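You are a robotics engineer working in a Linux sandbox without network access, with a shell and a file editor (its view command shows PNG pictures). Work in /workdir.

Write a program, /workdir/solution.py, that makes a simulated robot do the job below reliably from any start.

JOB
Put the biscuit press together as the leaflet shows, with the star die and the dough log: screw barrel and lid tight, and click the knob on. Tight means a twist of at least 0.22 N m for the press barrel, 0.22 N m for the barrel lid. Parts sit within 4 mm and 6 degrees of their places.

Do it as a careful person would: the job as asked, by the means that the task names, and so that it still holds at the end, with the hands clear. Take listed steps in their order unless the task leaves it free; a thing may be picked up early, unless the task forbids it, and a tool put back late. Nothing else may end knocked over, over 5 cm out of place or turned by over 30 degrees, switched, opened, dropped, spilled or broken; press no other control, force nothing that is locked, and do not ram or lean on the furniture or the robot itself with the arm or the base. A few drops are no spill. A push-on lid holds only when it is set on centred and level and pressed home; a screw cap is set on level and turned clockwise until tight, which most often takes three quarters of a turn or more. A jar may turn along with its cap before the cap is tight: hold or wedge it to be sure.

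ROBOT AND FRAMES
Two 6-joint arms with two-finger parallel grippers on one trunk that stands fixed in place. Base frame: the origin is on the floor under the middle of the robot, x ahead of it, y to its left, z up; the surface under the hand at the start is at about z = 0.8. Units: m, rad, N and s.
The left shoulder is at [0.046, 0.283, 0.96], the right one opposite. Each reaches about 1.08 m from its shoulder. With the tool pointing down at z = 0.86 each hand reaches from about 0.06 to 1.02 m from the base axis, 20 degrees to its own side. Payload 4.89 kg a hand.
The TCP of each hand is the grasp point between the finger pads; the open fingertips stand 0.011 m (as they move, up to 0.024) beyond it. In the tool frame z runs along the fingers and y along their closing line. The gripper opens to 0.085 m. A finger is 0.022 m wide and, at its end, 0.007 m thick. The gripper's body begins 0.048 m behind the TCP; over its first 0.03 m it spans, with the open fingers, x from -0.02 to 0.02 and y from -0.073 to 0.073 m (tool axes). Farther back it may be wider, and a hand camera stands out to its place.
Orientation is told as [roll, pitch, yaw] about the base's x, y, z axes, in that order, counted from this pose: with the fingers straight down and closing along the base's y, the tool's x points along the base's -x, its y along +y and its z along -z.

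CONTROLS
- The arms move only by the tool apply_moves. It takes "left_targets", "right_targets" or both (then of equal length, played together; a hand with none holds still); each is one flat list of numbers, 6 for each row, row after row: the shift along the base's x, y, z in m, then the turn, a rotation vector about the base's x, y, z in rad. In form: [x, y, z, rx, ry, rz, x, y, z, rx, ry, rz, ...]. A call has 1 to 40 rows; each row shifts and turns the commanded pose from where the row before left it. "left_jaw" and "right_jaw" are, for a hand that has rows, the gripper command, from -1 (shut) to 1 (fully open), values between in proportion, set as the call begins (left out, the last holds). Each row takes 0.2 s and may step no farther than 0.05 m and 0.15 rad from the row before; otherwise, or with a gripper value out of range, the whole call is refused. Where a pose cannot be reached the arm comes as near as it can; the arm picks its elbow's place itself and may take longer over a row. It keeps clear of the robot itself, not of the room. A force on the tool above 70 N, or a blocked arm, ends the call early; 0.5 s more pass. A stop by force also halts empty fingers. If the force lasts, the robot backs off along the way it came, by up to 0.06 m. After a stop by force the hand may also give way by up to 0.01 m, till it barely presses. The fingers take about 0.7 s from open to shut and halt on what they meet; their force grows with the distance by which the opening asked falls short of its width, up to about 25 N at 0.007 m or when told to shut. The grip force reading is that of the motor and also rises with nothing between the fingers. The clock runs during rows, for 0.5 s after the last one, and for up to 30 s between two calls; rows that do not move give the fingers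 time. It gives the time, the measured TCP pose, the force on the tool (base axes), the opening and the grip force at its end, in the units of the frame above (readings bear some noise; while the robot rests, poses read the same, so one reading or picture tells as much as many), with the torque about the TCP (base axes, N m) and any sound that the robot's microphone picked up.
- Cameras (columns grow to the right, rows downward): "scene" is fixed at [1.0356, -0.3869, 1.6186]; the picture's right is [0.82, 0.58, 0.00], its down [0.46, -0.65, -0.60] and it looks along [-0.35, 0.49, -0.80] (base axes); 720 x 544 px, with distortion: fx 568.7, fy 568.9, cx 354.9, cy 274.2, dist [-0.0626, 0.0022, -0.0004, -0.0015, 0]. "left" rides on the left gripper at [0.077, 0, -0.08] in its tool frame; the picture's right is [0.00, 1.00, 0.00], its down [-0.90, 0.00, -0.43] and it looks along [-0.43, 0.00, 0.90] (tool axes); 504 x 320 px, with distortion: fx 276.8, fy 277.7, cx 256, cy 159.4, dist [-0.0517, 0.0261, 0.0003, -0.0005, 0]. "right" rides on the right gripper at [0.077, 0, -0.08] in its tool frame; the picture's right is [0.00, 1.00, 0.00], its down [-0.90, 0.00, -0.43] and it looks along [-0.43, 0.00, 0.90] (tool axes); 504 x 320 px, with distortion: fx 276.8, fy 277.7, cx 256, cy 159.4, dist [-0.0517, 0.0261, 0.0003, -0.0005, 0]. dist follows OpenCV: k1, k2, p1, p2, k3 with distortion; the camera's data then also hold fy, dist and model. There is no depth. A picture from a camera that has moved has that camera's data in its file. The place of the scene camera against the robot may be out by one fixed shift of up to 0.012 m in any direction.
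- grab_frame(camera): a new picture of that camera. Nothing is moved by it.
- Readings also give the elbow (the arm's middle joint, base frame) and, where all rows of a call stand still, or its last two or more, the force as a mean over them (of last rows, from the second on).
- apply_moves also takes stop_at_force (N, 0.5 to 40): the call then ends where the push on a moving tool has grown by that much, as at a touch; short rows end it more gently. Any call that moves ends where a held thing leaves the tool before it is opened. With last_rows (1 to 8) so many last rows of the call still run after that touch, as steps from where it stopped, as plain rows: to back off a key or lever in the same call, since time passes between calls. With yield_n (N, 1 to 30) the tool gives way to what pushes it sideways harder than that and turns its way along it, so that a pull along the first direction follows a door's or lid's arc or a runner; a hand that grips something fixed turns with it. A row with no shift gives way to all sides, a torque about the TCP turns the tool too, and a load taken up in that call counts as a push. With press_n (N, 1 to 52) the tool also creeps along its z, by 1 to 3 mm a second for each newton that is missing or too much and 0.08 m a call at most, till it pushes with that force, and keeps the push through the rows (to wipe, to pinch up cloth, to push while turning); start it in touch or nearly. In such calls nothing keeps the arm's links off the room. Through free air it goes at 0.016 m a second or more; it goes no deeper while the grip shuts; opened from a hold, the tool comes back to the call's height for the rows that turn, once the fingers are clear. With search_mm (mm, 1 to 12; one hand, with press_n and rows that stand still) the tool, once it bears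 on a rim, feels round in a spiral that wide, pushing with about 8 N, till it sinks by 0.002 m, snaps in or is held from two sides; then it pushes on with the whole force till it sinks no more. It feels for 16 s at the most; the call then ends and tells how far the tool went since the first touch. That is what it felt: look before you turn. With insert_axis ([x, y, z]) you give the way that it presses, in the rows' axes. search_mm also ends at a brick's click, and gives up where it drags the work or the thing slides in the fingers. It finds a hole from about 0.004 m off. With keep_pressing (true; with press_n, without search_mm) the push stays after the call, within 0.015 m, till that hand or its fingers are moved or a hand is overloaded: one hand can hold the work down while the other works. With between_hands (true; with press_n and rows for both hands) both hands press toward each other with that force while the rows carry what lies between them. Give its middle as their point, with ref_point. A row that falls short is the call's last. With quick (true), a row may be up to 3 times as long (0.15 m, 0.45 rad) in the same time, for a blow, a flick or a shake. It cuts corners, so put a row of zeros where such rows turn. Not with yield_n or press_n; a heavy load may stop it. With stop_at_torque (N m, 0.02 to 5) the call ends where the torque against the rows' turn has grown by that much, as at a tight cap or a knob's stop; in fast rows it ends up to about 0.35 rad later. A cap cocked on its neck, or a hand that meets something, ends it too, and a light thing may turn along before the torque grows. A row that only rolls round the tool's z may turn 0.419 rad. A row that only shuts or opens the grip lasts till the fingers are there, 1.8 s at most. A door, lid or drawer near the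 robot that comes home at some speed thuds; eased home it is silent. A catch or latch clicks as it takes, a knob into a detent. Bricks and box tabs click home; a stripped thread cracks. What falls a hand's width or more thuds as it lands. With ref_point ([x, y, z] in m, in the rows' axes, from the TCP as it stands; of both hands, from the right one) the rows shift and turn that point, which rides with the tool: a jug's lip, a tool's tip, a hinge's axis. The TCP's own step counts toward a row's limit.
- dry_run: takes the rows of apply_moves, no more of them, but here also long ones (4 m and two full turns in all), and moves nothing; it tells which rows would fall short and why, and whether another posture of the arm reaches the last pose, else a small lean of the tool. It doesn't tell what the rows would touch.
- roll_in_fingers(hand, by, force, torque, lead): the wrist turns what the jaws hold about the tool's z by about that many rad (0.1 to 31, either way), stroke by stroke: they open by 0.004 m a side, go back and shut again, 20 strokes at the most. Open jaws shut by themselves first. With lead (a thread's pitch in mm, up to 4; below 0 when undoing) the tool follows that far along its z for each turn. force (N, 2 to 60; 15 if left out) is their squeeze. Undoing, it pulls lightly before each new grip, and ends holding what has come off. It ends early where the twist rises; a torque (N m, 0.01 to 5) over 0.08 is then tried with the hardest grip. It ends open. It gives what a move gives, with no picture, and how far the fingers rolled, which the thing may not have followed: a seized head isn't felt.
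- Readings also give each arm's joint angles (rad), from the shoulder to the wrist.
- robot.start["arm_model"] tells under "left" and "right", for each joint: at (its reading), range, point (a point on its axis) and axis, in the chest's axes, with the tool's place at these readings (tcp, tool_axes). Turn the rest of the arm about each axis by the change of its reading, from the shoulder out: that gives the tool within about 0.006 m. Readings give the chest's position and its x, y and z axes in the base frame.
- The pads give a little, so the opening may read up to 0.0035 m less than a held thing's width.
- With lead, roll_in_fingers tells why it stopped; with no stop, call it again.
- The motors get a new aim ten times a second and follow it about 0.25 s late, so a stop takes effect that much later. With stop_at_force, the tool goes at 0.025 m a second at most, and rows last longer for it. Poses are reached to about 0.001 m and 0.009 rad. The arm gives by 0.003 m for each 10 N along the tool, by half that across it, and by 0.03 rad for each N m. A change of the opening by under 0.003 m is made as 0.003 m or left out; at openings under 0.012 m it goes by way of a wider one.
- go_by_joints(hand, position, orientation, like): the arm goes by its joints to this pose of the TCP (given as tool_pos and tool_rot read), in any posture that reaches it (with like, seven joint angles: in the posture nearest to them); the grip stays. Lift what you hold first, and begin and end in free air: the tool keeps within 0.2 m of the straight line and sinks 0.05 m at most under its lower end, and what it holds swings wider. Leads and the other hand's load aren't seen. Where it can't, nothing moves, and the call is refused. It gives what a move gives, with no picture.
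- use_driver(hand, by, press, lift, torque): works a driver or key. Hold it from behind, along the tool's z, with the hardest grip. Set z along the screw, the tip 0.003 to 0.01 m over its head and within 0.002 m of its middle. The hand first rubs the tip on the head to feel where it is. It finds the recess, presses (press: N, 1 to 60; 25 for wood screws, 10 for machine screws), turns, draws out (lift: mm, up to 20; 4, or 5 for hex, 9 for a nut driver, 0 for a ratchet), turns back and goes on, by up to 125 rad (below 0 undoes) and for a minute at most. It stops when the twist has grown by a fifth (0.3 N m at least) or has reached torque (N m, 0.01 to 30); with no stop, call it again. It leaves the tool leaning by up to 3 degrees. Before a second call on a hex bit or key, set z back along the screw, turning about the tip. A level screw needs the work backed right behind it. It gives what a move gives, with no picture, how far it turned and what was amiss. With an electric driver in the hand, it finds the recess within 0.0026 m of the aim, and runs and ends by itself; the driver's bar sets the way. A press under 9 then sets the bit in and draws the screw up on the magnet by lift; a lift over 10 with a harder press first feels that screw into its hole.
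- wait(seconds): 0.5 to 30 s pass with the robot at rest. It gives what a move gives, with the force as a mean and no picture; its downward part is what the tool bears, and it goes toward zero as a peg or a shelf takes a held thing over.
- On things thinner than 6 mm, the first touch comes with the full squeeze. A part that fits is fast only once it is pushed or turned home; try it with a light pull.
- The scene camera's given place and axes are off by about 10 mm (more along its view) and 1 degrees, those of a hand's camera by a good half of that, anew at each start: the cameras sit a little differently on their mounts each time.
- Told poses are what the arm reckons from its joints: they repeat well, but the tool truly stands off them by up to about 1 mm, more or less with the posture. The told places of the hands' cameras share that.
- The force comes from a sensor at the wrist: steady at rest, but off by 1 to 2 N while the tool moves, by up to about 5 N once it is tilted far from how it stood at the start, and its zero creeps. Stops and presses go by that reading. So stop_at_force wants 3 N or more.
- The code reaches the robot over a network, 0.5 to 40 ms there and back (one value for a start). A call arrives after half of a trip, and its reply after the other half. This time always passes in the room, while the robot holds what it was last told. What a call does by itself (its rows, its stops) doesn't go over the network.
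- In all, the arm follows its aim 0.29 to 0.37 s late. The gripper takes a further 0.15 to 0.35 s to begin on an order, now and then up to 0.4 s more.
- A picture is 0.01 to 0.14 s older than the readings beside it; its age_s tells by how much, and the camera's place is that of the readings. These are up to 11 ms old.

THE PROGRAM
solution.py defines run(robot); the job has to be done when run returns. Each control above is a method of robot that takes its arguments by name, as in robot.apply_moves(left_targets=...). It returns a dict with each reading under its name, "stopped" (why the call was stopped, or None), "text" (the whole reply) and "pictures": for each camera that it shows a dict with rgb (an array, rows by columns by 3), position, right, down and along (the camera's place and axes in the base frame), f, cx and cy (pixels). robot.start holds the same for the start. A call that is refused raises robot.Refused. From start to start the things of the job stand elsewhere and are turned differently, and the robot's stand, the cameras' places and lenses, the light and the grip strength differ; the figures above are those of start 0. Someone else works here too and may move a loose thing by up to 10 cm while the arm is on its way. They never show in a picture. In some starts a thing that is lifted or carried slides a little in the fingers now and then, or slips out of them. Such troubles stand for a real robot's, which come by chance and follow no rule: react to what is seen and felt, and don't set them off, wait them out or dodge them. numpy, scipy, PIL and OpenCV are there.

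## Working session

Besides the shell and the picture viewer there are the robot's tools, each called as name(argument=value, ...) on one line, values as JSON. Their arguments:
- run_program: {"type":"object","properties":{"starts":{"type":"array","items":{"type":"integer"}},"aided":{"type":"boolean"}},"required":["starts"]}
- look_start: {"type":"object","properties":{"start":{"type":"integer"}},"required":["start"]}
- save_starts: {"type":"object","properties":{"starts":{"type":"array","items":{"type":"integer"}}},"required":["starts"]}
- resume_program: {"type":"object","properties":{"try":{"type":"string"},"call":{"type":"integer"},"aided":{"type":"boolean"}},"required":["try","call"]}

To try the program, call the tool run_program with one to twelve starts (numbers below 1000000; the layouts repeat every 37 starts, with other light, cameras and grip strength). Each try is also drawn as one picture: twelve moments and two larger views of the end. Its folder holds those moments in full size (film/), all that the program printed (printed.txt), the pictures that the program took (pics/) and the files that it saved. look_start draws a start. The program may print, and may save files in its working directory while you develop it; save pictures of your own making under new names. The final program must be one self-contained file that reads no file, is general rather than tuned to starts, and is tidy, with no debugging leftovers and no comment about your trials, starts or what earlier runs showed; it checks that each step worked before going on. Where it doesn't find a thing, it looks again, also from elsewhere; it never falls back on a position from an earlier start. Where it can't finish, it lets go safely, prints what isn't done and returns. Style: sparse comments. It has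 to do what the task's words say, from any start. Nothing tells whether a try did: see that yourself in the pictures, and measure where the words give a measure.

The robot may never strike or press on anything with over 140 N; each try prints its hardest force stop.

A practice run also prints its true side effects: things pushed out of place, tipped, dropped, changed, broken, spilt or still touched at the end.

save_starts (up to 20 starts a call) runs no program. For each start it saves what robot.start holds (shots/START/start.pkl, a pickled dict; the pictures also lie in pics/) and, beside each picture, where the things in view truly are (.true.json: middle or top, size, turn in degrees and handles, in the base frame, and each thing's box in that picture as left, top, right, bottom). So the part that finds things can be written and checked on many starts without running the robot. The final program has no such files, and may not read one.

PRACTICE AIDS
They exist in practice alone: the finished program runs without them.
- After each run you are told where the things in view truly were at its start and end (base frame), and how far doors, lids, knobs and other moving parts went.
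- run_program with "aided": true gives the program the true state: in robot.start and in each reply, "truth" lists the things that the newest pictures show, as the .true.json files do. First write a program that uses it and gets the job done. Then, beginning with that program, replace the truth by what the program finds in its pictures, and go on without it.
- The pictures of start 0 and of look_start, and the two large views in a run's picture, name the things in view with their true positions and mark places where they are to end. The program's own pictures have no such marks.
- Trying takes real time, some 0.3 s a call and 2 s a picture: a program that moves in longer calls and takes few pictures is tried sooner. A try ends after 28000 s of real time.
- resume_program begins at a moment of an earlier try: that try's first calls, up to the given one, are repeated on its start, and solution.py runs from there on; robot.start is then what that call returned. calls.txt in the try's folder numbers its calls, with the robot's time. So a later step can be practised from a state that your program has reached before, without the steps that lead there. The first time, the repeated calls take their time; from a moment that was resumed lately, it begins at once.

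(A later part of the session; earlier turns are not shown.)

```bash
cd /workdir; wc -l src/*.py dev/hooks.py; cat src/00_head.py src/10_arm.py src/30_view.py
```

```text
   79 src/00_head.py
  123 src/10_arm.py
  119 src/20_shapes.py
  160 src/30_view.py
   87 src/40_fit.py
  167 src/45_find.py
  236 src/50_motion.py
  161 src/60_grasp.py
  343 src/70_job.py
  216 src/80_finish.py
   83 dev/hooks.py
 1774 total
"""Assembles the biscuit press: die, barrel, dough log, piston, lid, collar, knob."""
from dataclasses import dataclass
from functools import cache
from itertools import product

import cv2
import numpy as np
from scipy import ndimage
from scipy.spatial.transform import Rotation

X, Y, Z = np.eye(3)
TOOL_DOWN = np.diag([-1.0, 1.0, -1.0])
TABLE = 0.8
MM = 0.001


class Trouble(Exception):
    """A step went wrong in a way that a new look and another try may mend."""


class Moved(Trouble):
    """A part is not where it was last seen."""


def unit(v):
    v = np.asarray(v, float)
    return v / np.maximum(np.linalg.norm(v, axis=-1, keepdims=True), 1e-12)


def spin(rotvec):
    return Rotation.from_rotvec(rotvec).as_matrix()


def frame(rot=np.eye(3), pos=(0, 0, 0)):
    rot, pos = np.asarray(rot), np.asarray(pos)
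    pose = np.zeros(np.broadcast_shapes(rot.shape[:-2], pos.shape[:-1]) + (4, 4))
    pose[..., :3, :3], pose[..., :3, 3], pose[..., 3, 3] = rot, pos, 1
    return pose


def inv(pose):
    return np.linalg.inv(pose)


def carry(pose, points):
    return points @ np.swapaxes(pose[..., :3, :3], -1, -2) + pose[..., None, :3, 3]


def shifted(pose, offset):
    return frame(pos=offset) @ pose


def nudged(pose, step):
    """The pose after a shift and a turn about its own origin, both in base axes."""
    return frame(spin(step[3:]) @ pose[:3, :3], pose[:3, 3] + step[:3])


def difference(a, b):
    turn = Rotation.from_matrix(b[:3, :3] @ a[:3, :3].T).as_rotvec()
    return np.r_[b[:3, 3] - a[:3, 3], turn]


def angle(a, b):
    return np.arccos(np.clip(np.sum(unit(a) * unit(b), -1), -1, 1))


def heading(yaw):
    return np.stack([np.cos(yaw), np.sin(yaw), np.zeros_like(yaw)], -1)


def turn_between(a, b):
    axis = np.cross(a, b)
    if np.linalg.norm(axis) < 1e-9:
        axis = np.cross(a, X if abs(a[0]) < 0.9 else Y)
    return spin(unit(axis) * angle(a, b))


def along(axis, pos):
    return frame(turn_between(Z, unit(axis)), pos)


# ---------------------------------------------------------------- the robot's body

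OPEN = 0.085
CAMERA_AT = np.array([0.077, 0.0, -0.08])
CAMERA_MOUNT = frame(np.array([[0, 1, 0], [-0.903, 0, -0.43], [-0.43, 0, 0.903]]).T, CAMERA_AT)


def tip_reach(gap):
    """How far the fingertips stand beyond the TCP; the linkage swings them forward as they shut."""
    return np.sqrt(0.0575 ** 2 - (0.037 - (OPEN - gap) / 2) ** 2) - 0.0335


def beads(a, b, radius, count):
    points = np.linspace(a, b, count)
    return np.concatenate([points, np.full(points.shape[:-1] + (1,), radius)], -1)


def finger_spheres(gap):
    tip, side = tip_reach(gap), gap / 2
    spheres = [beads((x, side + y, tip - MM), (x, side + y + lean, tip - 0.036), MM, 6)
               for x in (-0.01, -0.005, 0, 0.005, 0.01) for y, lean in ((MM, 0), (0.0065, 0.004))]
    spheres += [beads((x, side + 0.011, tip - 0.01), (x, side + 0.012, tip - 0.03), 2 * MM, 3) for x in (-0.005, 0.005)]
    knuckle = (side + 0.025, tip - 0.051)
    driver = (0.062 - (OPEN - gap) * 0.06, -0.089 + (OPEN - gap) * 0.28)
    for x in (-1, 1):
        spheres += [beads((x * 0.008, side + 0.01, tip - 0.04), (x * 0.008, *knuckle), 0.006, 3),
                    beads((x * 0.007, *knuckle), (x * 0.007, *driver), 0.007, 5),
                    beads((x * 0.015, side + 0.007, tip - 0.046), (x * 0.015, 0.013, -0.077), 0.005, 5)]
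    spheres = np.concatenate(spheres)
    return np.concatenate([spheres, spheres * (1, -1, 1, 1)])


def hand_spheres(gap):
    camera = carry(CAMERA_MOUNT, np.array(list(product((-0.009, 0.009), (-0.007, 0.007), (-0.012,)))))
    return np.concatenate([
        finger_spheres(gap),
        beads((0, -0.01, -0.068), (0, 0.01, -0.068), 0.021, 3),
        beads((0, -0.022, -0.09), (0, 0.022, -0.09), 0.026, 2),
        beads((0, 0, -0.115), (0, 0, -0.265), 0.043, 6),
        beads((-0.046, -0.009, -0.085), (-0.046, -0.009, -0.112), 0.018, 2),
        beads((-0.046, 0.009, -0.085), (-0.046, 0.009, -0.112), 0.018, 2),
        beads((0.04, 0, -0.12), (0.07, 0, -0.105), 0.014, 3),
        np.c_[camera, np.full(4, 0.016)]])


HAND_BULK = np.r_[beads((0, 0, -0.07), (0, 0, -0.265), 0.05, 6), beads((0, -0.035, -0.02), (0, 0.035, -0.02), 0.035, 2),
                  beads((-0.045, 0, -0.1), (0.08, 0, -0.09), 0.028, 2)]
OWN_FAR_LINKS = 15


def carry_spheres(pose, spheres):
    centres = carry(pose, spheres[:, :3])
    return np.concatenate([centres, np.broadcast_to(spheres[:, 3:], centres.shape[:-1] + (1,))], -1)


def apart(a, b):
    """The least distance between two sets of spheres."""
    a, b = np.float32(a), np.float32(b)
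    squares = (np.sum(a[..., :, None, :3] ** 2, -1) + np.sum(b[..., None, :, :3] ** 2, -1)
               - 2 * a[..., :3] @ np.swapaxes(b[..., :3], -1, -2))
    return ((np.sqrt(np.abs(squares)) - b[..., None, :, 3]).min(-1) - a[..., 3]).min(-1)


class Linkage:
    """Closed-form kinematics of one arm, elbow up and wrist as at the start."""

    def __init__(self, model, chest, sign):
        points, across = np.array(model["point"]), np.array(model["axis"][1])
        self.sign = sign
        self.base = points[0] + chest
        self.upper = np.linalg.norm(np.cross(points[3] - points[1], across))
        self.fore = np.linalg.norm(points[4] - points[3])
        self.wrist = abs((points[6] - points[5]) @ model["axis"][5])
        self.offset = (points[6] - points[0]) @ across
        self.hand = (np.array(model["tcp"]) - points[5]) @ model["tool_axes"][2]
        self.low, self.high = np.delete(model["range"], 2, 0).T + [[0.06], [-0.06]]
        self.low[2], self.low[4], self.high[4] = 0.14, 0.1, 2.65

    def solve(self, pose):
        """Joint angles for tool poses, NaN where there are none."""
        tool_x, tool_z = pose[..., :3, 0], pose[..., :3, 2]
        centre = pose[..., :3, 3] - self.hand * tool_z - self.base
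        with np.errstate(invalid="ignore"):
            pan = (np.arctan2(centre[..., 1], centre[..., 0])
                   - np.arcsin(self.offset / np.hypot(centre[..., 0], centre[..., 1])))
            out, side = heading(pan), heading(pan + np.pi / 2)
            pitch = np.arctan2(-np.sum(tool_z * out, -1), -tool_z[..., 2])
            r = np.sum(centre * out, -1) - self.wrist * np.cos(pitch)
            h = centre[..., 2] + self.wrist * np.sin(pitch)
            elbow = np.arccos((r * r + h * h - self.upper ** 2 - self.fore ** 2) / (2 * self.upper * self.fore))
            lift = np.arctan2(r, h) - np.arctan2(self.fore * np.sin(elbow), self.upper + self.fore * np.cos(elbow))
            back = np.sin(pitch)[..., None] * Z - np.cos(pitch)[..., None] * out
            roll = np.arctan2(np.sum(np.cross(back, tool_x) * tool_z, -1), np.sum(back * tool_x, -1))
            q = np.stack([self.sign * pan, lift, elbow, lift + elbow - pitch,
                          angle(tool_z, self.sign * side), self.sign * roll], -1)
            return np.where(np.all((q > self.low) & (q < self.high), -1)[..., None], q, np.nan)

    def chain(self, q):
        pan, lift, elbow, wrist, bend, roll = (q[..., i, None] for i in range(6))
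        out, side = heading(self.sign * pan[..., 0]), heading(self.sign * pan[..., 0] + np.pi / 2)
        pitch = lift + elbow - wrist
        ahead = np.cos(pitch) * out - np.sin(pitch) * Z
        tool_z = self.sign * side * np.cos(bend) - (np.sin(pitch) * out + np.cos(pitch) * Z) * np.sin(bend)
        tool_x = -ahead * np.cos(roll) - np.cross(tool_z, ahead) * np.sin(self.sign * roll)
        first = self.base + self.upper * (np.sin(lift) * out + np.cos(lift) * Z)
        second = first + self.fore * (np.sin(lift + elbow) * out + np.cos(lift + elbow) * Z)
        tcp = second + self.offset * side + self.wrist * ahead + self.hand * tool_z
        pose = frame(np.stack([tool_x, np.cross(tool_z, tool_x), tool_z], -1), tcp)
        return pose, first, second, self.offset * side, ahead

    def pose(self, q):
        return self.chain(q)[0]

    def spheres(self, q):
        _, elbow, wrist, offset, ahead = self.chain(q)
        links = [beads(self.base + offset, elbow + offset, 0.058, 6),
                 beads(elbow + offset, elbow, 0.068, 3),
                 beads(elbow, wrist, 0.046, 9),
                 beads(wrist - 0.2 * offset, wrist + offset, 0.045, 5),
                 beads(wrist + offset - 0.03 * ahead, wrist + offset + self.wrist * ahead, 0.045, 4)]
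        return np.moveaxis(np.concatenate(links), 0, -2)


# ---------------------------------------------------------------- pictures

BOARD_RGB = np.array([90, 120, 146])
ANY = (-999, 999)
COLOURS = {  # ranges of hue in degrees, of saturation and of log brightness
    "red": ((-12, 17), (0.2, 9), ANY),
    "brown": ((17, 45), (0.2, 9), ANY),
    "tan": ((46, 66), (0.24, 9), ANY),
    "yellow": ((66, 112), (0.2, 9), ANY),
    "green": ((122, 188), (0.2, 9), ANY),
    "blue": ((195, 240), (0.18, 9), ANY),
    "black": (ANY, (-1, 0.17), (0, 4.6)),
    "grey": (ANY, (-1, 0.17), (4.25, 9)),
    "white": (ANY, (-1, 0.17), (4.7, 9)),
}
MARCH = np.geomspace(0.002, 0.16, 32)


def within(value, limits, softness):
    return np.clip(0.5 + np.minimum(value - limits[0], limits[1] - value) / softness, 0, 1)


def colour_maps(rgb):
    r, g, b = np.moveaxis(np.log(np.maximum(rgb, 0) + 12), -1, 0)
    hue, saturation = (np.degrees(np.arctan2(g - b, r - g)) + 60) % 360 - 60, np.hypot(g - b, r - g)
    return {name: np.float32(within(hue, hues, 6) * within(saturation, saturations, 0.08) * within((r + g + b) / 3, levels, 0.25))
            for name, (hues, saturations, levels) in COLOURS.items()}


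class View:
    """One picture, freed of distortion, with the robot's own body masked out."""

    def __init__(self, room, camera):
        picture = room.robot.grab_frame(camera=camera)["pictures"][camera]
        self.room, self.camera = room, camera
        self.told = frame(np.array([picture["right"], picture["down"], picture["along"]]).T, picture["position"])
        self.focal = np.array([picture["f"], picture.get("fy", picture["f"])])
        self.centre = np.array([picture["cx"], picture["cy"]])
        lens = np.vstack([np.c_[np.diag(self.focal), self.centre], Z])
        size = picture["rgb"].shape[1::-1]
        maps = cv2.initUndistortRectifyMap(lens, np.array(picture.get("dist", np.zeros(5))), None, lens, size, cv2.CV_32FC1)
        self.rgb = cv2.remap(np.float32(picture["rgb"]), *maps, cv2.INTER_CUBIC, borderMode=cv2.BORDER_REPLICATE)
        smooth = cv2.GaussianBlur(self.rgb, (0, 0), 0.6)
        self.slopes = [cv2.Scharr(smooth, cv2.CV_32F, *order, scale=1 / 32) for order in ((1, 0), (0, 1))]
        self.open = self.past_robot()
        bluish = (smooth[..., 2] > 1.35 * smooth[..., 0]) & (smooth[..., 1] > 1.15 * smooth[..., 0]) & (self.open > 0)
        if camera not in room.gains and bluish.sum() > 4000:
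            room.gains[camera] = np.float32(BOARD_RGB / np.median(smooth[bluish], 0))
        self.colours = colour_maps(smooth * room.gains.get(camera, 1))

    def past_robot(self):
        mask = np.zeros(self.rgb.shape[:2], np.uint8)
        mask[3:-3, 3:-3] = 1
        for arm in self.room.arms:
            spheres = np.r_[arm.hand(arm.pose), arm.linkage.spheres(arm.joints) + (0, 0, 0, 0.008)]
            depth = carry(inv(self.pose), spheres[:, :3])[:, 2]
            margin = 0.012 if self.camera == "scene" else 0.0025
            for pixel, radius, z in zip(self.project(spheres[:, :3]), spheres[:, 3], depth):
                if z > 1.5 * radius + 0.02:
                    cv2.circle(mask, np.int32(pixel.round()), int((radius + margin) * self.focal[0] / z) + 1, 0, -1)
        return mask

    def past(self, things):
        mask = self.open.copy()
        for thing in things:
            points = carry(thing.pose, thing.shape.samples[thing.shape.crease, 0])
            points = points[(points - self.eye) @ self.pose[:3, 2] > 0.03]
            if len(points):
                cv2.fillConvexPoly(mask, cv2.convexHull(np.int32(self.project(points).round())), 0)
        return mask

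    @property
    def pose(self):
        return self.told @ self.room.mounts[self.camera]

    @property
    def eye(self):
        return self.pose[:3, 3]

    def project(self, points):
        pose = self.pose
        local = (points - pose[:3, 3]) @ pose[:3, :3]
        return np.clip(local[..., :2] / np.maximum(local[..., 2:], 1e-6), -9, 9) * self.focal + self.centre

    def sample(self, image, pixels):
        grid = np.float32(pixels).reshape(len(pixels), -1, 2)
        return cv2.remap(image, grid, None, cv2.INTER_LINEAR).reshape(pixels.shape[:-1] + image.shape[2:])

    def sees(self, points):
        return self.sample(self.open, self.project(points)) > 0

    def hidden(self, points, things):
        sight = unit(self.eye - points)
        hidden = np.zeros(len(points), bool)
        for thing in things:
            miss = np.linalg.norm(np.cross(thing.middle - points, sight), axis=1)
            near = np.flatnonzero(~hidden & (miss < thing.shape.reach))
            if len(near):
                hidden[near] = thing.distance(points[near, None] + MARCH[:, None] * sight[near, None]).min(1) < -0.3 * MM
        return hidden

    def edges(self, thing, others=(), rough=False):
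        """The thing's edges as this view shows them (rough: a few samples of the outline), or None."""
        shape = thing.shape
        toward = (self.eye - thing.foot) @ thing.pose[:3, :3] - shape.samples[:, 0]
        facing = np.einsum("nkj,nj->kn", shape.samples[:, 2:], toward) > 0
        outline = facing[0] != facing[1]
        shown = np.flatnonzero(outline if rough else outline | shape.crease & facing[0])
        shown = shown[::1 + rough * (len(shown) // 100)]
        shown = shown[self.sees(carry(thing.pose, shape.samples[shown, 0]))]
        blockers = [thing, *(other for other in others if other.name != thing.name)]
        shown = shown[~self.hidden(carry(thing.pose, shape.samples[shown, 0]), blockers)]
        return Edges(self, thing, shape.samples[shown], outline[shown], rough) if len(shown) > 5 else None


class Edges:
    """Samples of a thing's edges in one view, and the search for them across their direction."""

    def __init__(self, view, thing, samples, outline, rough):
        self.view, self.outline, self.rough = view, outline, rough
        self.colour, self.size = view.colours[thing.shape.colour], thing.shape.reach
        self.points = carry(thing.pose, samples[:, 0])
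        self.pixels = view.project(self.points)
        moves = (view.project(self.points[:, None] + 1e-5 * np.eye(3)) - self.pixels[:, None]) / 1e-5
        rot = thing.pose[:3, :3]
        across = unit(np.einsum("nj,njk->nk", samples[:, 1] @ rot.T, moves))[:, ::-1] * (1, -1)
        outward = np.einsum("nj,njk,nk->n", (samples[:, 2] + samples[:, 3]) @ rot.T, moves, across)
        self.across = across * np.where(outward < 0, -1, 1)[:, None]
        self.rates = np.einsum("njk,nk->nj", moves, self.across)

    def read(self, image, steps):
        return self.view.sample(image, self.pixels[:, None] + np.array(steps)[:, None] * self.across[:, None])

    def search(self, reach):
        """How far off the best edge within so many pixels lies, and how much to trust it."""
        step = max(0.5, reach / 16)
        steps = np.arange(-reach - 2 * step, reach + 2.1 * step, step)
        if self.rough:
            strength = clear = 15 * np.maximum(self.read(self.colour, steps - 3 * step) - self.read(self.colour, steps + 3 * step), 0)
        else:
            gx, gy = (self.read(slope, steps) for slope in self.view.slopes)
            nx, ny = self.across.T[:, :, None, None]
            strength = np.linalg.norm(gx * nx + gy * ny, axis=-1)
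            clear = np.maximum(strength - 2 * np.linalg.norm(gx * ny - gy * nx, axis=-1), 0)
        here, before, after = strength[:, 2:-2], strength[:, :-4], strength[:, 4:]
        peak = (here >= strength[:, 1:-3]) & (here > strength[:, 3:-1])
        quality = peak * (clear * self.read(self.view.open, steps))[:, 2:-2]
        best = np.arange(len(here)), np.argmax(np.sqrt(quality) * np.exp(-(steps[2:-2] / reach) ** 2), 1)
        bend = np.maximum(2 * here[best] - before[best] - after[best], 1e-3)
        offsets = steps[2:-2][best[1]] + step * np.clip((after[best] - before[best]) / bend, -1, 1)
        return offsets, quality[best] ** 2 / (quality[best] ** 2 + 16)

    def pull(self, reach):
        """Rates, offsets and weights in units of the reach, which is in pixels or, where rough, in mm."""
        if self.rough:
            reach = max(4.0, min(reach * MM, self.size) * np.linalg.norm(self.rates, axis=1).mean())
        offsets, weights = self.search(reach)
        return self.rates / reach, offsets / reach, weights
```

```bash
cd /workdir; cat src/45_find.py
```

```text
# ---------------------------------------------------------------- finding things

CELL = 0.005
GRID = np.stack(np.meshgrid(np.arange(0.25, 1.15, CELL), np.arange(-0.65, 0.7, CELL), [TABLE], indexing="ij"), -1)[:, :, 0]
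BOARD_TOP = TABLE + SHAPES["board"].height
TWO_ENDED = ("die", "flower die", "ribbon die", "log", "collar")
LOOSE_THINGS = ("flower die", "die", "collar", "lid", "knob", "ribbon die", "piston", "barrel", "log")
FOUND = 0.2


def colour_plans(views, colour, heights, known=()):
    """How much of a colour the views show at each place of some level planes, leaving out what is known."""
    points = GRID[:, :, None] + (np.array(heights)[:, None] - TABLE) * Z
    total, count = np.zeros((2,) + points.shape[:3])
    for view in views:
        pixels = view.project(points)
        seen = view.sample(view.past(known), pixels)
        total += seen * view.sample(view.colours[colour], pixels)
        count += seen
    return total / (count + 0.5) * (count >= min(3, len(views)))


def blobs(views, name, known):
    """Places where the views agree on a blob of the thing's colour and size, best first."""
    shape = SHAPES[name]
    size = shape.radius / CELL
    heights = BOARD_TOP + np.array({"stand": [0.012], "barrel": [0.025, 0.045]}.get(name, [0.0, 0.012, 0.024]))
    plans = ndimage.gaussian_filter(colour_plans(views, shape.colour, heights, known), (size / 2, size / 2, 0))
    response = plans - ndimage.grey_opening(plans, (int(3 * size) | 1, int(3 * size) | 1, 1))
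    best = response.max(-1)
    peaks = np.nonzero((best == ndimage.maximum_filter(best, int(2 * size) | 1)) & (best > 0.15))
    places = GRID[peaks] + Z * (heights[response.argmax(-1)[peaks], None] - TABLE)
    return places[np.argsort(-best[peaks])]


def floor_under(room, point):
    board = room.things["board"]
    return BOARD_TOP if board.distance(np.array([[*point[:2], BOARD_TOP]]))[0] < MM else TABLE


def nearest_views(views, point, count):
    showing = [view for view in views if view.sees(point[None])[0]]
    return sorted(showing, key=lambda view: np.linalg.norm(view.eye - point) / view.focal[0])[:count]


def guesses(room, name, place):
    """Ways in which the thing may be standing or lying at a place."""
    shape, floor = SHAPES[name], floor_under(room, place)
    if name == "stand":
        return [frame(spin(Z * yaw), (*place[:2], floor)) for yaw in np.arange(6) * np.pi / 6]
    ends = [Z] if name in TWO_ENDED or name == "piston" else [Z, -Z]
    sides = heading(np.arange(4 if name in TWO_ENDED else 8) * np.pi / 4)
    leaning = unit(heading(np.arange(6) * np.pi / 3) + 2 * Z) if name == "piston" else []
    lead = 0.006 if name == "piston" else shape.middle[2]
    return [along(axis, np.r_[place[:2], floor + (lead if axis[2] else shape.radius)] - axis * lead)
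            for axis in [*ends, *sides, *leaning]]


def settle(room, thing, views):
    """Refines a pose, and sets the thing exactly level where it seems to stand on the board or the table."""
    others = room.things.values()
    fit(thing, views, FINE, LOOSE, others)
    if thing.name in TWO_ENDED and thing.axis[2] < 0:
        thing.pose = along(-thing.axis, thing.foot + thing.axis * thing.shape.height)
    thing.score = agreement(thing, views, others)
    if abs(thing.axis[2]) > np.cos(0.2):
        up = Z * np.sign(thing.axis[2])
        floor = min(TABLE, BOARD_TOP, key=lambda z: abs(z + thing.shape.middle[2] - thing.middle[2]))
        foot = np.r_[thing.middle[:2], floor + thing.shape.height * (up[2] < 0)]
        level = fit(Thing(thing.name, frame(turn_between(thing.axis, up) @ thing.pose[:3, :3], foot)), views, FINE[1:], FLAT, others)
        level.score = agreement(level, views, others)
        if level.score > 0.88 * thing.score or abs(thing.axis[2]) > np.cos(0.1) and abs(level.middle[2] - thing.middle[2]) < 0.004:
            level.score = max(level.score, thing.score)
            return level
    return thing


def identify(room, name, place, views, hint=None):
    """The best fit of the named thing near a place."""
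    views = nearest_views(views, place, 5)
    slack = FLAT if name == "stand" else LOOSE
    tries = [fit(Thing(name, pose), views[:4], ROUGH + FINE[:1], slack) for pose in guesses(room, name, place)]
    if hint is not None:
        tries.append(fit(Thing(name, hint), views, FINE[:2], slack, room.things.values()))
    tries.sort(key=lambda thing: -agreement(thing, views[:4]))
    tries = [settle(room, thing, views) for thing in tries[:3]]
    sides = np.array([view.eye - place for view in views]).reshape(-1, 3)
    spread = angle(sides[:, None], sides).max(initial=0)
    for thing in tries:
        thing.score *= resting(room, thing) * min(1, spread / 0.8)
    return max(tries, key=lambda thing: thing.score)


def gap_under(room, thing):
    corners = carry(thing.pose, thing.shape.corners)
    return min(corners[:, 2].min() - TABLE, *(other.distance(corners).min() for other in room.things.values()
                                              if other.name != thing.name))


def resting(room, thing):
    """1 where the thing touches what bears it, less where it would hover or be sunk in."""
    return float(np.exp(-(max(abs(gap_under(room, thing)) - 0.003, 0) / 0.005) ** 2))


def search(room, name, views):
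    """Looks for the named thing anywhere in the views."""
    known = [thing for thing in room.things.values() if thing.name not in (name, "board")]
    found = [identify(room, name, place, views) for place in blobs(views, name, known)[:2 if name == "stand" else 5]]
    for thing in found:
        if any(other.name == name and np.linalg.norm(other.middle - thing.middle) < 0.015 for other in room.mistaken):
            thing.score *= 0.6
    return max(found, key=lambda thing: thing.score, default=Thing(name, np.eye(4)))


def find_board(views):
    plan = colour_plans(views, "blue", [BOARD_TOP])[..., 0] > 0.35
    labels, count = ndimage.label(ndimage.binary_opening(plan, iterations=2))
    cells = labels == 1 + np.argmax(np.bincount(labels.ravel(), minlength=2)[1:])
    if cells.sum() * CELL ** 2 < 0.04:
        return None
    centre, size, yaw = cv2.minAreaRect(np.float32(GRID[cells][:, :2]))
    yaw = np.radians((yaw + 90 * (size[0] > size[1]) + 90) % 180 - 90)
    return Thing("board", frame(spin(Z * yaw), (*centre, TABLE)))


def find_leaflet(room, views):
    """The leaflet stands between the robot and the board."""
    board = room.things["board"]
    tries = [fit(Thing("leaflet", board.pose @ frame(pos=(x, y, 0))), views, ROUGH + FINE, FLAT)
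             for x, y in product((-0.15, -0.18, -0.21, -0.25), (-0.05, 0, 0.05))]
    for thing in tries:
        thing.score = agreement(thing, views)
    return max(tries, key=lambda thing: thing.score)


class Clutter:
    """Whatever else stands on the table: the space that no view has shown to be empty."""
    LEVELS = np.arange(0.0175, 0.13, CELL)
    TALLEST = {"brown": 0.0, "blue": 0.012, "tan": 0.05}

    def __init__(self):
        self.voxels = GRID[:, :, None] + self.LEVELS[:, None] * Z
        self.empty = np.zeros(self.voxels.shape[:3], bool)

    def carve(self, views, things):
        for view in views:
            headroom = np.zeros(view.open.shape, np.float32)
            for colour, height in self.TALLEST.items():
                headroom[(view.colours[colour] > 0.7) & (view.open > 0)] = 1 - height
            headroom = cv2.erode(headroom, np.ones((3, 3), np.uint8))
            self.empty |= view.sample(headroom, view.project(self.voxels)) > 1 - self.LEVELS
        for thing in things:
            if thing.name != "board":
                near = np.linalg.norm((GRID - thing.middle)[..., :2], axis=-1) < thing.shape.reach + 0.02
                self.empty[near] |= np.logical_or.accumulate(thing.distance(self.voxels[near]) < 0.011, -1)
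        solid = np.logical_and.accumulate(~self.empty, -1)
        solid = ndimage.binary_opening(solid, np.ones((2, 2, 1), bool))
        inside, outside = ndimage.distance_transform_edt(solid), ndimage.distance_transform_edt(~solid)
        self.table = np.float32(np.where(solid, 0.5 - inside, outside - 0.5) * CELL)

    def distance(self, points):
        index = np.moveaxis((points - self.voxels[0, 0, 0]) / CELL, -1, 0)
        above = np.maximum(points[..., 2] - self.voxels[0, 0, -1, 2], 0)
        beside = ndimage.map_coordinates(self.table, index, order=1, mode="nearest")
        return np.where(above > 0, np.hypot(np.maximum(beside, 0), above), beside)
```

```bash
cd /workdir; cat src/50_motion.py; cat dev/hooks.py; cat dev/sum.sh
```

```text
# ---------------------------------------------------------------- moving

SIDE_LIMIT = 0.78
NEAR_EDGE = 0.25
FAR = 0.04
MARGIN = 0.018
TALLEST_THING = 0.27
LEVERS = np.array([0.9, 0.9, 0.6, 0.3, 0.3, 0.1])
DETOURS = ((0, 0, 0), (0.05, 0, 0), (0, 0, 0.06), (0.1, 0.01, 0), (0.17, 0.04, 0), (0.04, 0, 0.12), (0.25, 0.08, 0),
           (0.12, 0.08, 0), (0.33, 0.15, 0))  # up, toward the shoulder, back along the tool


class Room:
    """The robot's latest readings and all that is known to stand on the table."""

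    def __init__(self, robot):
        self.robot, self.reading = robot, robot.start
        self.arms = [Arm(self, "left", -1), Arm(self, "right", 1)]
        self.mounts = {name: np.eye(4) for name in ("left", "right", "scene")}
        self.gains, self.things, self.clutter = {}, {}, None
        self.assembled, self.mistaken = {}, []
        self.dough_gap = 0.0368
        self.leeway = 0.0
        self.unknown_below = TABLE + TALLEST_THING

    def call(self, control, **arguments):
        self.reading = getattr(self.robot, control)(**arguments)
        return self.reading

    def clearance(self, spheres, ignore=(), snug=()):
        """Least distance of each set of spheres from everything, up to FAR. Fingertips may come nearer to what is snug."""
        centres, radii = spheres[..., :3], spheres[..., 3]
        allowance = (radii < 2.5 * MM) * 0.008
        height = centres[..., 2] - self.unknown_below + allowance * ("board" in snug)
        free = np.minimum(height, FAR + radii if self.clutter is None else self.clutter.distance(centres) + self.leeway)
        free = np.minimum(np.maximum(free, NEAR_EDGE - centres[..., 0]), SIDE_LIMIT - np.abs(centres[..., 1]))
        for thing in self.things.values():
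            if thing.name not in ignore:
                corners = carry(thing.pose, thing.shape.corners)
                near = np.maximum(corners.min(0) - centres, centres - corners.max(0)).max(-1) < radii + FAR
                loose = thing.name in LOOSE_THINGS and thing.name not in self.assembled
                extra = allowance[near] * (thing.name in snug) + self.leeway * loose
                free[near] = np.minimum(free[near], thing.distance(centres[near]) + extra)
        return np.minimum((free - radii).min(-1), FAR)

    def in_sight(self, lines):
        leaflet = self.things.get("leaflet")
        return leaflet is None or leaflet.distance(lines[..., :3]).min(-1) > 0.025


class Arm:
    def __init__(self, room, name, sign):
        self.room, self.name = room, name
        self.linkage = Linkage(room.reading["arm_model"][name], np.array(room.reading["chest position"]), sign)
        self.load = None

    def read(self, key):
        return np.array(self.room.reading[f"{self.name}_{key}"])

    @property
    def pose(self):
        return frame(Rotation.from_euler("xyz", self.read("tool_rot")).as_matrix() @ TOOL_DOWN, self.read("tool_pos"))

    @property
    def joints(self):
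        return np.delete(self.read("joint angles"), 2)

    @property
    def gap(self):
        return float(self.read("finger_gap"))

    @property
    def other(self):
        return self.room.arms[self is self.room.arms[0]]

    def hand(self, pose, gap=None, load=None):
        spheres = hand_spheres(self.gap if gap is None else gap)
        if load is not None:
            corners = carry(load.pose, load.shape.corners[::3])
            spheres = np.r_[spheres, np.c_[corners, np.zeros(len(corners))]]
        return carry_spheres(pose, spheres)

    def bulk(self, q):
        return np.concatenate([carry_spheres(self.linkage.pose(q), HAND_BULK), self.linkage.spheres(q)], -2)

    def clearance(self, q, gap=None, load=None, ignore=(), snug=()):
        """Least distance from the table's things and from the robot itself, for each set of joint angles."""
        bulk = self.bulk(q)
        hand, links = bulk[..., :len(HAND_BULK), :], bulk[..., len(HAND_BULK):, :]
        spheres = np.concatenate([self.hand(self.linkage.pose(q), gap, load), links], -2)
        return np.min([self.room.clearance(spheres, ignore, snug), self.other.distance(spheres, bulk),
                       apart(hand, links[..., :OWN_FAR_LINKS, :]) - 0.01], 0)

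    def distance(self, spheres, bulk):
        """How far the other arm is from this one; hand against hand is reckoned finely where they come close."""
        mine = self.bulk(self.joints)
        free = apart(bulk, mine) - 0.02
        close = free < FAR + 0.08 * bool(self.load)
        links = mine[len(HAND_BULK):]
        free[close] = np.minimum(apart(spheres[close], self.hand(self.pose, load=self.load)), apart(bulk[close], links) - 0.02)
        return free

    def route(self, goal, gap):
        """Joint angles at the corners of a free way to the goal pose, or None."""
        vias = []
        for pose in self.pose, goal:
            inward, back = unit((self.linkage.base - pose[:3, 3]) * (1, 1, 0)), -pose[:3, 2]
            vias.append(self.linkage.solve(np.array([shifted(pose, np.dot(offset, (Z, inward, back))) for offset in DETOURS])))
        vias[0][0] = self.joints
        ends = np.array([vias[0][0], vias[1][0]])
        if np.isnan(ends).any():
            return None
        at_ends = self.clearance(ends, gap, self.load) - 2 * MM

        @cache
        def free(a, b):
            """Near its ends a way may be as tight as they are; farther off it has to keep the full margin."""
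            a, b = vias[a[0]][a[1]], vias[b[0]][b[1]]
            if np.isnan(a + b).any():
                return False
            path = np.linspace(a, b, 2 + int(np.abs(b - a) @ LEVERS / 0.012))
            gone = np.linalg.norm((path[:, None] - ends) * LEVERS, axis=-1)
            needed = np.minimum((at_ends + 0.2 * np.maximum(gone - 0.07, 0)).min(1), MARGIN)
            return all(np.all(self.clearance(path[k::4], gap, self.load) >= needed[k::4]) for k in (0, 2, 1, 3) if k < len(path))

        for i, j in sorted(product(range(len(DETOURS)), repeat=2), key=sum):
            if free((0, 0), (0, i)) and free((1, j), (1, 0)) and free((0, i), (1, j)):
                return [ends[0], vias[0][i], vias[1][j], ends[1]]
        return None

    def travel(self, goal, gap=None):
        """Goes to the pose around everything known; tells whether there was a way."""
        corners = self.route(goal, max(gap or 0, self.gap))
        if corners is None:
            return False
        poses = []
        for a, b in zip(corners, corners[1:]):
            if not np.array_equal(a, b):
                fine = self.linkage.pose(np.linspace(a, b, 60))
                steps = np.array([difference(p, n) for p, n in zip(fine, fine[1:])])
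                count = np.maximum(np.linalg.norm(steps[:, :3], axis=1) / 0.04, np.linalg.norm(steps[:, 3:], axis=1) / 0.125).max() * 59
                poses += [*self.linkage.pose(np.linspace(a, b, 2 + int(count))[1:]), fine[-1]]
        poses.append(goal)
        for first in range(0, len(poses), 40):
            reply = self.follow(poses[first:first + 40], gap)
            if reply["stopped"]:
                raise Trouble(f"the {self.name} arm was stopped on its way: {reply['stopped']}")
        return True

    def follow(self, poses, gap=None, **options):
        rows = [difference(a, b) for a, b in zip([self.pose, *poses], poses)]
        if gap is not None:
            options[f"{self.name}_jaw"] = float(np.clip(2 * gap / OPEN - 1, -1, 1))
        reply = self.room.call("apply_moves", **{f"{self.name}_targets": np.ravel(rows).tolist()}, **options)
        for arm in self.room.arms:
            if arm.load and (arm.load.name != "log" or reply["stopped"]):
                arm.check_load()
        return reply

    def check_load(self):
        """The jaws shut when a hard part is gone; dough has to be looked at."""
        held = self.carried
        if held.name == "log":
            view, core = self.look(), np.linspace(held.foot, 2 * held.middle - held.foot, 11)[1:-1]
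            there = view.sample(view.colours[held.shape.colour], view.project(core)).mean() > 0.55
        else:
            there = self.gap > GRIPS[held.name].width - 0.005
        if not there:
            self.load = None
            raise Trouble(f"the {held.name} has slipped out of the fingers")

    def slide(self, goal, step=0.02, gap=None, **options):
        """A straight move."""
        start = self.pose
        way = difference(start, goal)
        count = min(39, 1 + int(max(np.linalg.norm(way[:3]) / step, np.linalg.norm(way[3:]) / 0.12)))
        return self.follow([nudged(start, way * (i + 1) / count) for i in range(count)] + [goal], gap, **options)

    def set_jaws(self, gap):
        return self.follow([self.pose] * 2, gap)

    def rise(self, height):
        if self.pose[2, 3] < height:
            self.slide(shifted(self.pose, Z * (height - self.pose[2, 3])), 0.03)

    def park(self):
        home = frame(TOOL_DOWN, (0.36, -0.46 * self.linkage.sign, TABLE + 0.44))
        if np.linalg.norm(difference(self.pose, home)) > 0.02 and not self.travel(home):
            raise Trouble(f"the {self.name} arm finds no way to its resting place")

    def look(self):
        return View(self.room, self.name)

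    @property
    def carried(self):
        return Thing(self.load.name, self.pose @ self.load.pose)

    def hides(self, points, eyes):
        """The share of the points that this hand hides from each eye."""
        spheres = self.hand(self.pose)
        toward, offsets = unit(eyes[:, None] - points), spheres[:, :3] - points[:, None]
        ahead = np.maximum(np.einsum("epj,psj->eps", toward, offsets), 0)
        return np.any(np.sum(offsets ** 2, -1) - ahead ** 2 < (spheres[:, 3] + 0.002) ** 2, -1).mean(-1)

    def look_around(self, point, distance, count, seen=(), elevations=(50, 65, 80)):
        """Views of the point from sides as different as the arm can manage."""
        grid = np.array(list(product(np.radians(range(0, 360, 20)), np.radians(elevations),
                                     np.radians((-90, -45, 0, 45, 90)), (1, 1.2, 1.5))))
        azimuth, elevation, roll, scale = grid.T
        outward = heading(azimuth) * np.cos(elevation)[:, None] + Z * np.sin(elevation)[:, None]
        right = heading(azimuth - np.pi / 2)
        axes = np.stack([right, np.cross(-outward, right), -outward], -1) @ spin(Z * roll[:, None])
        eyes = point + outward * (distance * scale)[:, None]
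        poses = frame(axes, eyes) @ inv(CAMERA_MOUNT)
        q = self.linkage.solve(poses)
        tilt = angle(poses[:, :3, 2], -Z)
        usable = np.flatnonzero((q[:, 4] > 0.3) & (tilt < 1.7 - np.radians(min(elevations))))
        sight = np.moveaxis(beads(point + outward[usable] * 0.07, eyes[usable], 0, 14), 0, 1)
        usable = usable[self.room.in_sight(sight) & (self.room.clearance(self.hand(poses[usable])[:, ::3]) > 0.015)]
        cost = 1.5 * (scale - 1) + 0.5 * tilt + 0.6 * np.abs(elevation - elevation.mean())
        if self.other.load:
            held = self.other.carried
            points = carry(held.pose, held.shape.corners[::len(held.shape.corners) // 24 | 1])
            cost[usable] += 4 * self.other.hides(points, eyes[usable])
        views, sides = [], [unit(view.eye - point) for view in seen]
        widest = 1.3 if self.other.load else 0.8
        while len(views) < count and len(usable):
            novelty = np.min([np.minimum(angle(outward[usable], side), widest) for side in sides], 0) if sides else 0
            best = usable[np.argmin(cost[usable] - 2 * novelty + 0.06 * np.abs(q[usable] - self.joints).sum(1))]
            usable = usable[usable != best]
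            if self.clearance(q[[best]])[0] > MARGIN and self.travel(poses[best]):
                views.append(self.look())
                sides.append(outward[best])
        return views
import pickle as _pickle, sys as _sys, time as _time, os as _os, traceback as _tb
_NAMES={'biscuit press stand':'stand','star die':'die','flower die':'flower die','ribbon die':'ribbon die','press barrel':'barrel','chilled dough log':'log','press piston':'piston','barrel lid':'lid','stop collar':'collar','press knob':'knob','small blue board':'board','press leaflet':'leaflet'}
_S=dict(log=None,truth={},rec=[],depth=0,t=0,room=None)
def L(*a):
    if _S['log']: print('%6.1f'%_S['t'],' '*_S['depth'],*a,file=_S['log'])
def _r(v,k=1000,d=1): return str(np.round(np.asarray(v,float)*k,d).tolist()).replace(',','')
def _desc(t):
    if not isinstance(t,Thing): return repr(t)[:60]
    s='%s mid%s tilt%.1f sc%.2f'%(t.name,_r(t.middle),np.degrees(angle(t.axis,Z)),t.score)
    u=_S['truth'].get(t.name)
    if u:
        c=carry(t.pose,t.shape.corners)
        s+=' ERR%s ttilt%s'%(_r(np.r_[t.middle[:2],c[:,2].max()]-np.r_[u['centre'][:2],(u.get('foot_top_z') or [0,0])[1]]),u.get('tilt'))
    return s
class _Robot:
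    def __init__(s,robot): s.r=robot; s.start=robot.start; s.Refused=robot.Refused; s.note(robot.start,'start',{})
    def note(s,r,k,a):
        for t in r.get('truth') or []:
            if t['name'] in _NAMES: _S['truth'][_NAMES[t['name']]]=t
        _S['t']=r.get('time',_S['t'])
        q={x:y for x,y in r.items() if x!='pictures'}; q['pictures']={c:{x:y for x,y in p.items() if x!='rgb'} for c,p in (r.get('pictures') or {}).items()}
        m=_S['room']
        if m: q['state']=dict(things={n:(t.pose,t.score) for n,t in m.things.items()},mounts=dict(m.mounts),gains=dict(m.gains),assembled=dict(m.assembled),loads=[a_.load and (a_.load.name,a_.load.pose) for a_ in m.arms],truth=dict(_S['truth']),unknown=m.unknown_below)
        _S['rec'].append(k)
        if _S.get('file'): _pickle.dump((k,a,q),_S['file']); _S['file'].flush()
        if k in('apply_moves','roll_in_fingers'):
            h=a.get('hand') or ('left' if 'left_targets' in a else 'right')
            extra=[l[:90] for l in r['text'].split('\n') if l and not l.startswith(('left_','right_','chest','time','left joints','right joints','picture','stops so far','hardest press'))]
            o={x:(round(y,3) if isinstance(y,float) else y) for x,y in a.items() if not x.endswith('targets') and x!='hand'}
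            L('.%d'%(len(_S['rec'])-1),h[0],len(a.get(h+'_targets',[]))//6,o or '',_r(r[h+'_tool_pos']),'F',_r(r[h+'_ft_force'],1),'g',_r(r[h+'_finger_gap']),extra or '')
        elif k=='grab_frame': L('.%d'%(len(_S['rec'])-1),'pic',a['camera'])
        return r
    def __getattr__(s,k):
        f=getattr(s.r,k)
        return lambda **a: s.note(f(**a),k,a)
def _wrap(owner,name,pre=None,post=None):
    f=owner[name] if isinstance(owner,dict) else getattr(owner,name)
    def g(*a,**k):
        if pre: L('>',name,pre(*a,**k)); _S['depth']+=1
        c=_time.process_time()
        try: r=f(*a,**k)
        except Trouble as e:
            if pre: L('!',name,e)
            raise
        finally:
            if pre: _S['depth']-=1
        if post: L('<',name,post(r,*a,**k),'cpu%.1f'%(_time.process_time()-c))
        return r
    if isinstance(owner,dict): owner[name]=g
    else: setattr(owner,name,g)
_G=globals()
_init=Room.__init__
def _ri(self,robot): _init(self,robot); _S['room']=self
Room.__init__=_ri
_tilt=lambda p:'%.0f'%np.degrees(angle(p[:3,2],-Z))
_wrap(_G,'survey',lambda room:'',lambda r,room:''.join('\n          '+_desc(t) for t in room.things.values())+' yaw%.1f'%np.degrees(np.arctan2(*room.things['stand'].pose[1::-1,0])))
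_wrap(_G,'assemble',lambda room,n:n)
_wrap(_G,'locate',lambda room,n:n,lambda r,*a:_desc(r))
_wrap(_G,'plan_move',None,lambda p,*a:'none' if p.arm is None else 'cost%.2f %s tilt%s open%.0f lean%.0f hold%s'%(p.cost,p.arm.name,_tilt(p.tool),p.opening*1000,np.degrees(np.arctan2(p.hold[0,2],-p.hold[2,2])),_r(p.hold[:3,3])))
_wrap(_G,'pick',lambda room,t,p:t.name,lambda r,room,t,p:'')
_wrap(_G,'set_down',lambda *a:'')
_wrap(_G,'insert',lambda *a:'')
_wrap(_G,'let_go',lambda room,arm,l:_desc(arm.carried)+' rel%s'%_r(arm.carried.foot-room.things['stand'].foot))
_wrap(_G,'stands_on_press',lambda room,n,h:n,lambda r,room,n,h:'%s %s | %s yaw%.1f'%(r,_S.get('seat'),_desc(room.things['stand']),np.degrees(np.arctan2(*room.things['stand'].pose[1::-1,0]))))
_wrap(_G,'align',None,lambda r,*a:_r(r))
for _n in 'screw','click','pinch_rod','press_knob': _wrap(_G,_n,lambda *a:'')
_wrap(_G,'find_mouth',None,lambda r,room,*a:_r(r[:2]-room.things['stand'].foot[:2])+' standERR'+_desc(room.things['stand']).split('ERR')[-1])
_wrap(_G,'watch',None,lambda r,arm,*v:'%d views '%len(r)+_desc(arm.carried)+' hold%s lean%.1f sc%.2f'%(_r(arm.load.foot),np.degrees(np.arctan2(arm.load.axis[0],-arm.load.axis[2])),arm.load.score))
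_agree=agreement
def agreement(thing,views,others=()):
    a=_agree(thing,views,others); who=_sys._getframe(1)
    while who.f_code.co_name.startswith('<'): who=who.f_back
    if who.f_code.co_name in('pick','align','stands_on_press'): L('  =',who.f_code.co_name,_desc(thing),'agree%.2f'%a, 'rel'+_r(thing.foot-_S['room'].things['stand'].foot+thing.axis*thing.shape.middle[2]-Z*thing.shape.middle[2]) if who.f_code.co_name[0]=='s' else '')
    return a
_run=run
def run(robot):
    _S['log']=open(getattr(robot,'_logname',None) or 'log.txt','w',buffering=1)
    _S['file']=open('rec.pkl','wb')
    try: _run(_Robot(robot))
    except Exception: L(_tb.format_exc()); raise
    finally:
        L('cpu',_time.process_time())
        import resource; L('maxrss',resource.getrusage(0).ru_maxrss//1000)
#!/bin/bash
# sum.sh NNN : one summary per run of a batch
for d in $(ls -d /workdir/runs/$1_* | sort -t t -k3 -n); do r=$(basename $d)
echo "== $r t=$(tail -1 $d/log.txt | awk '{print $1}') $(tail -2 $d/log.txt | awk '{printf "%s %d ",$2,$3}') picks=$(grep -c '> pick' $d/log.txt) watches=$(grep -c '< watch' $d/log.txt)"
grep -E ' ! ' $d/log.txt | grep -v '! assemble.*slipped' | awk '{k=$0; sub(/^ *[0-9.]+ +! [a-z_]+ /,"",k); if(k!=p) print; p=k}' | sed -E 's/ +/ /g' | cut -c1-140 | head -8
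grep -A3 Traceback $d/log.txt | head -2; done
```

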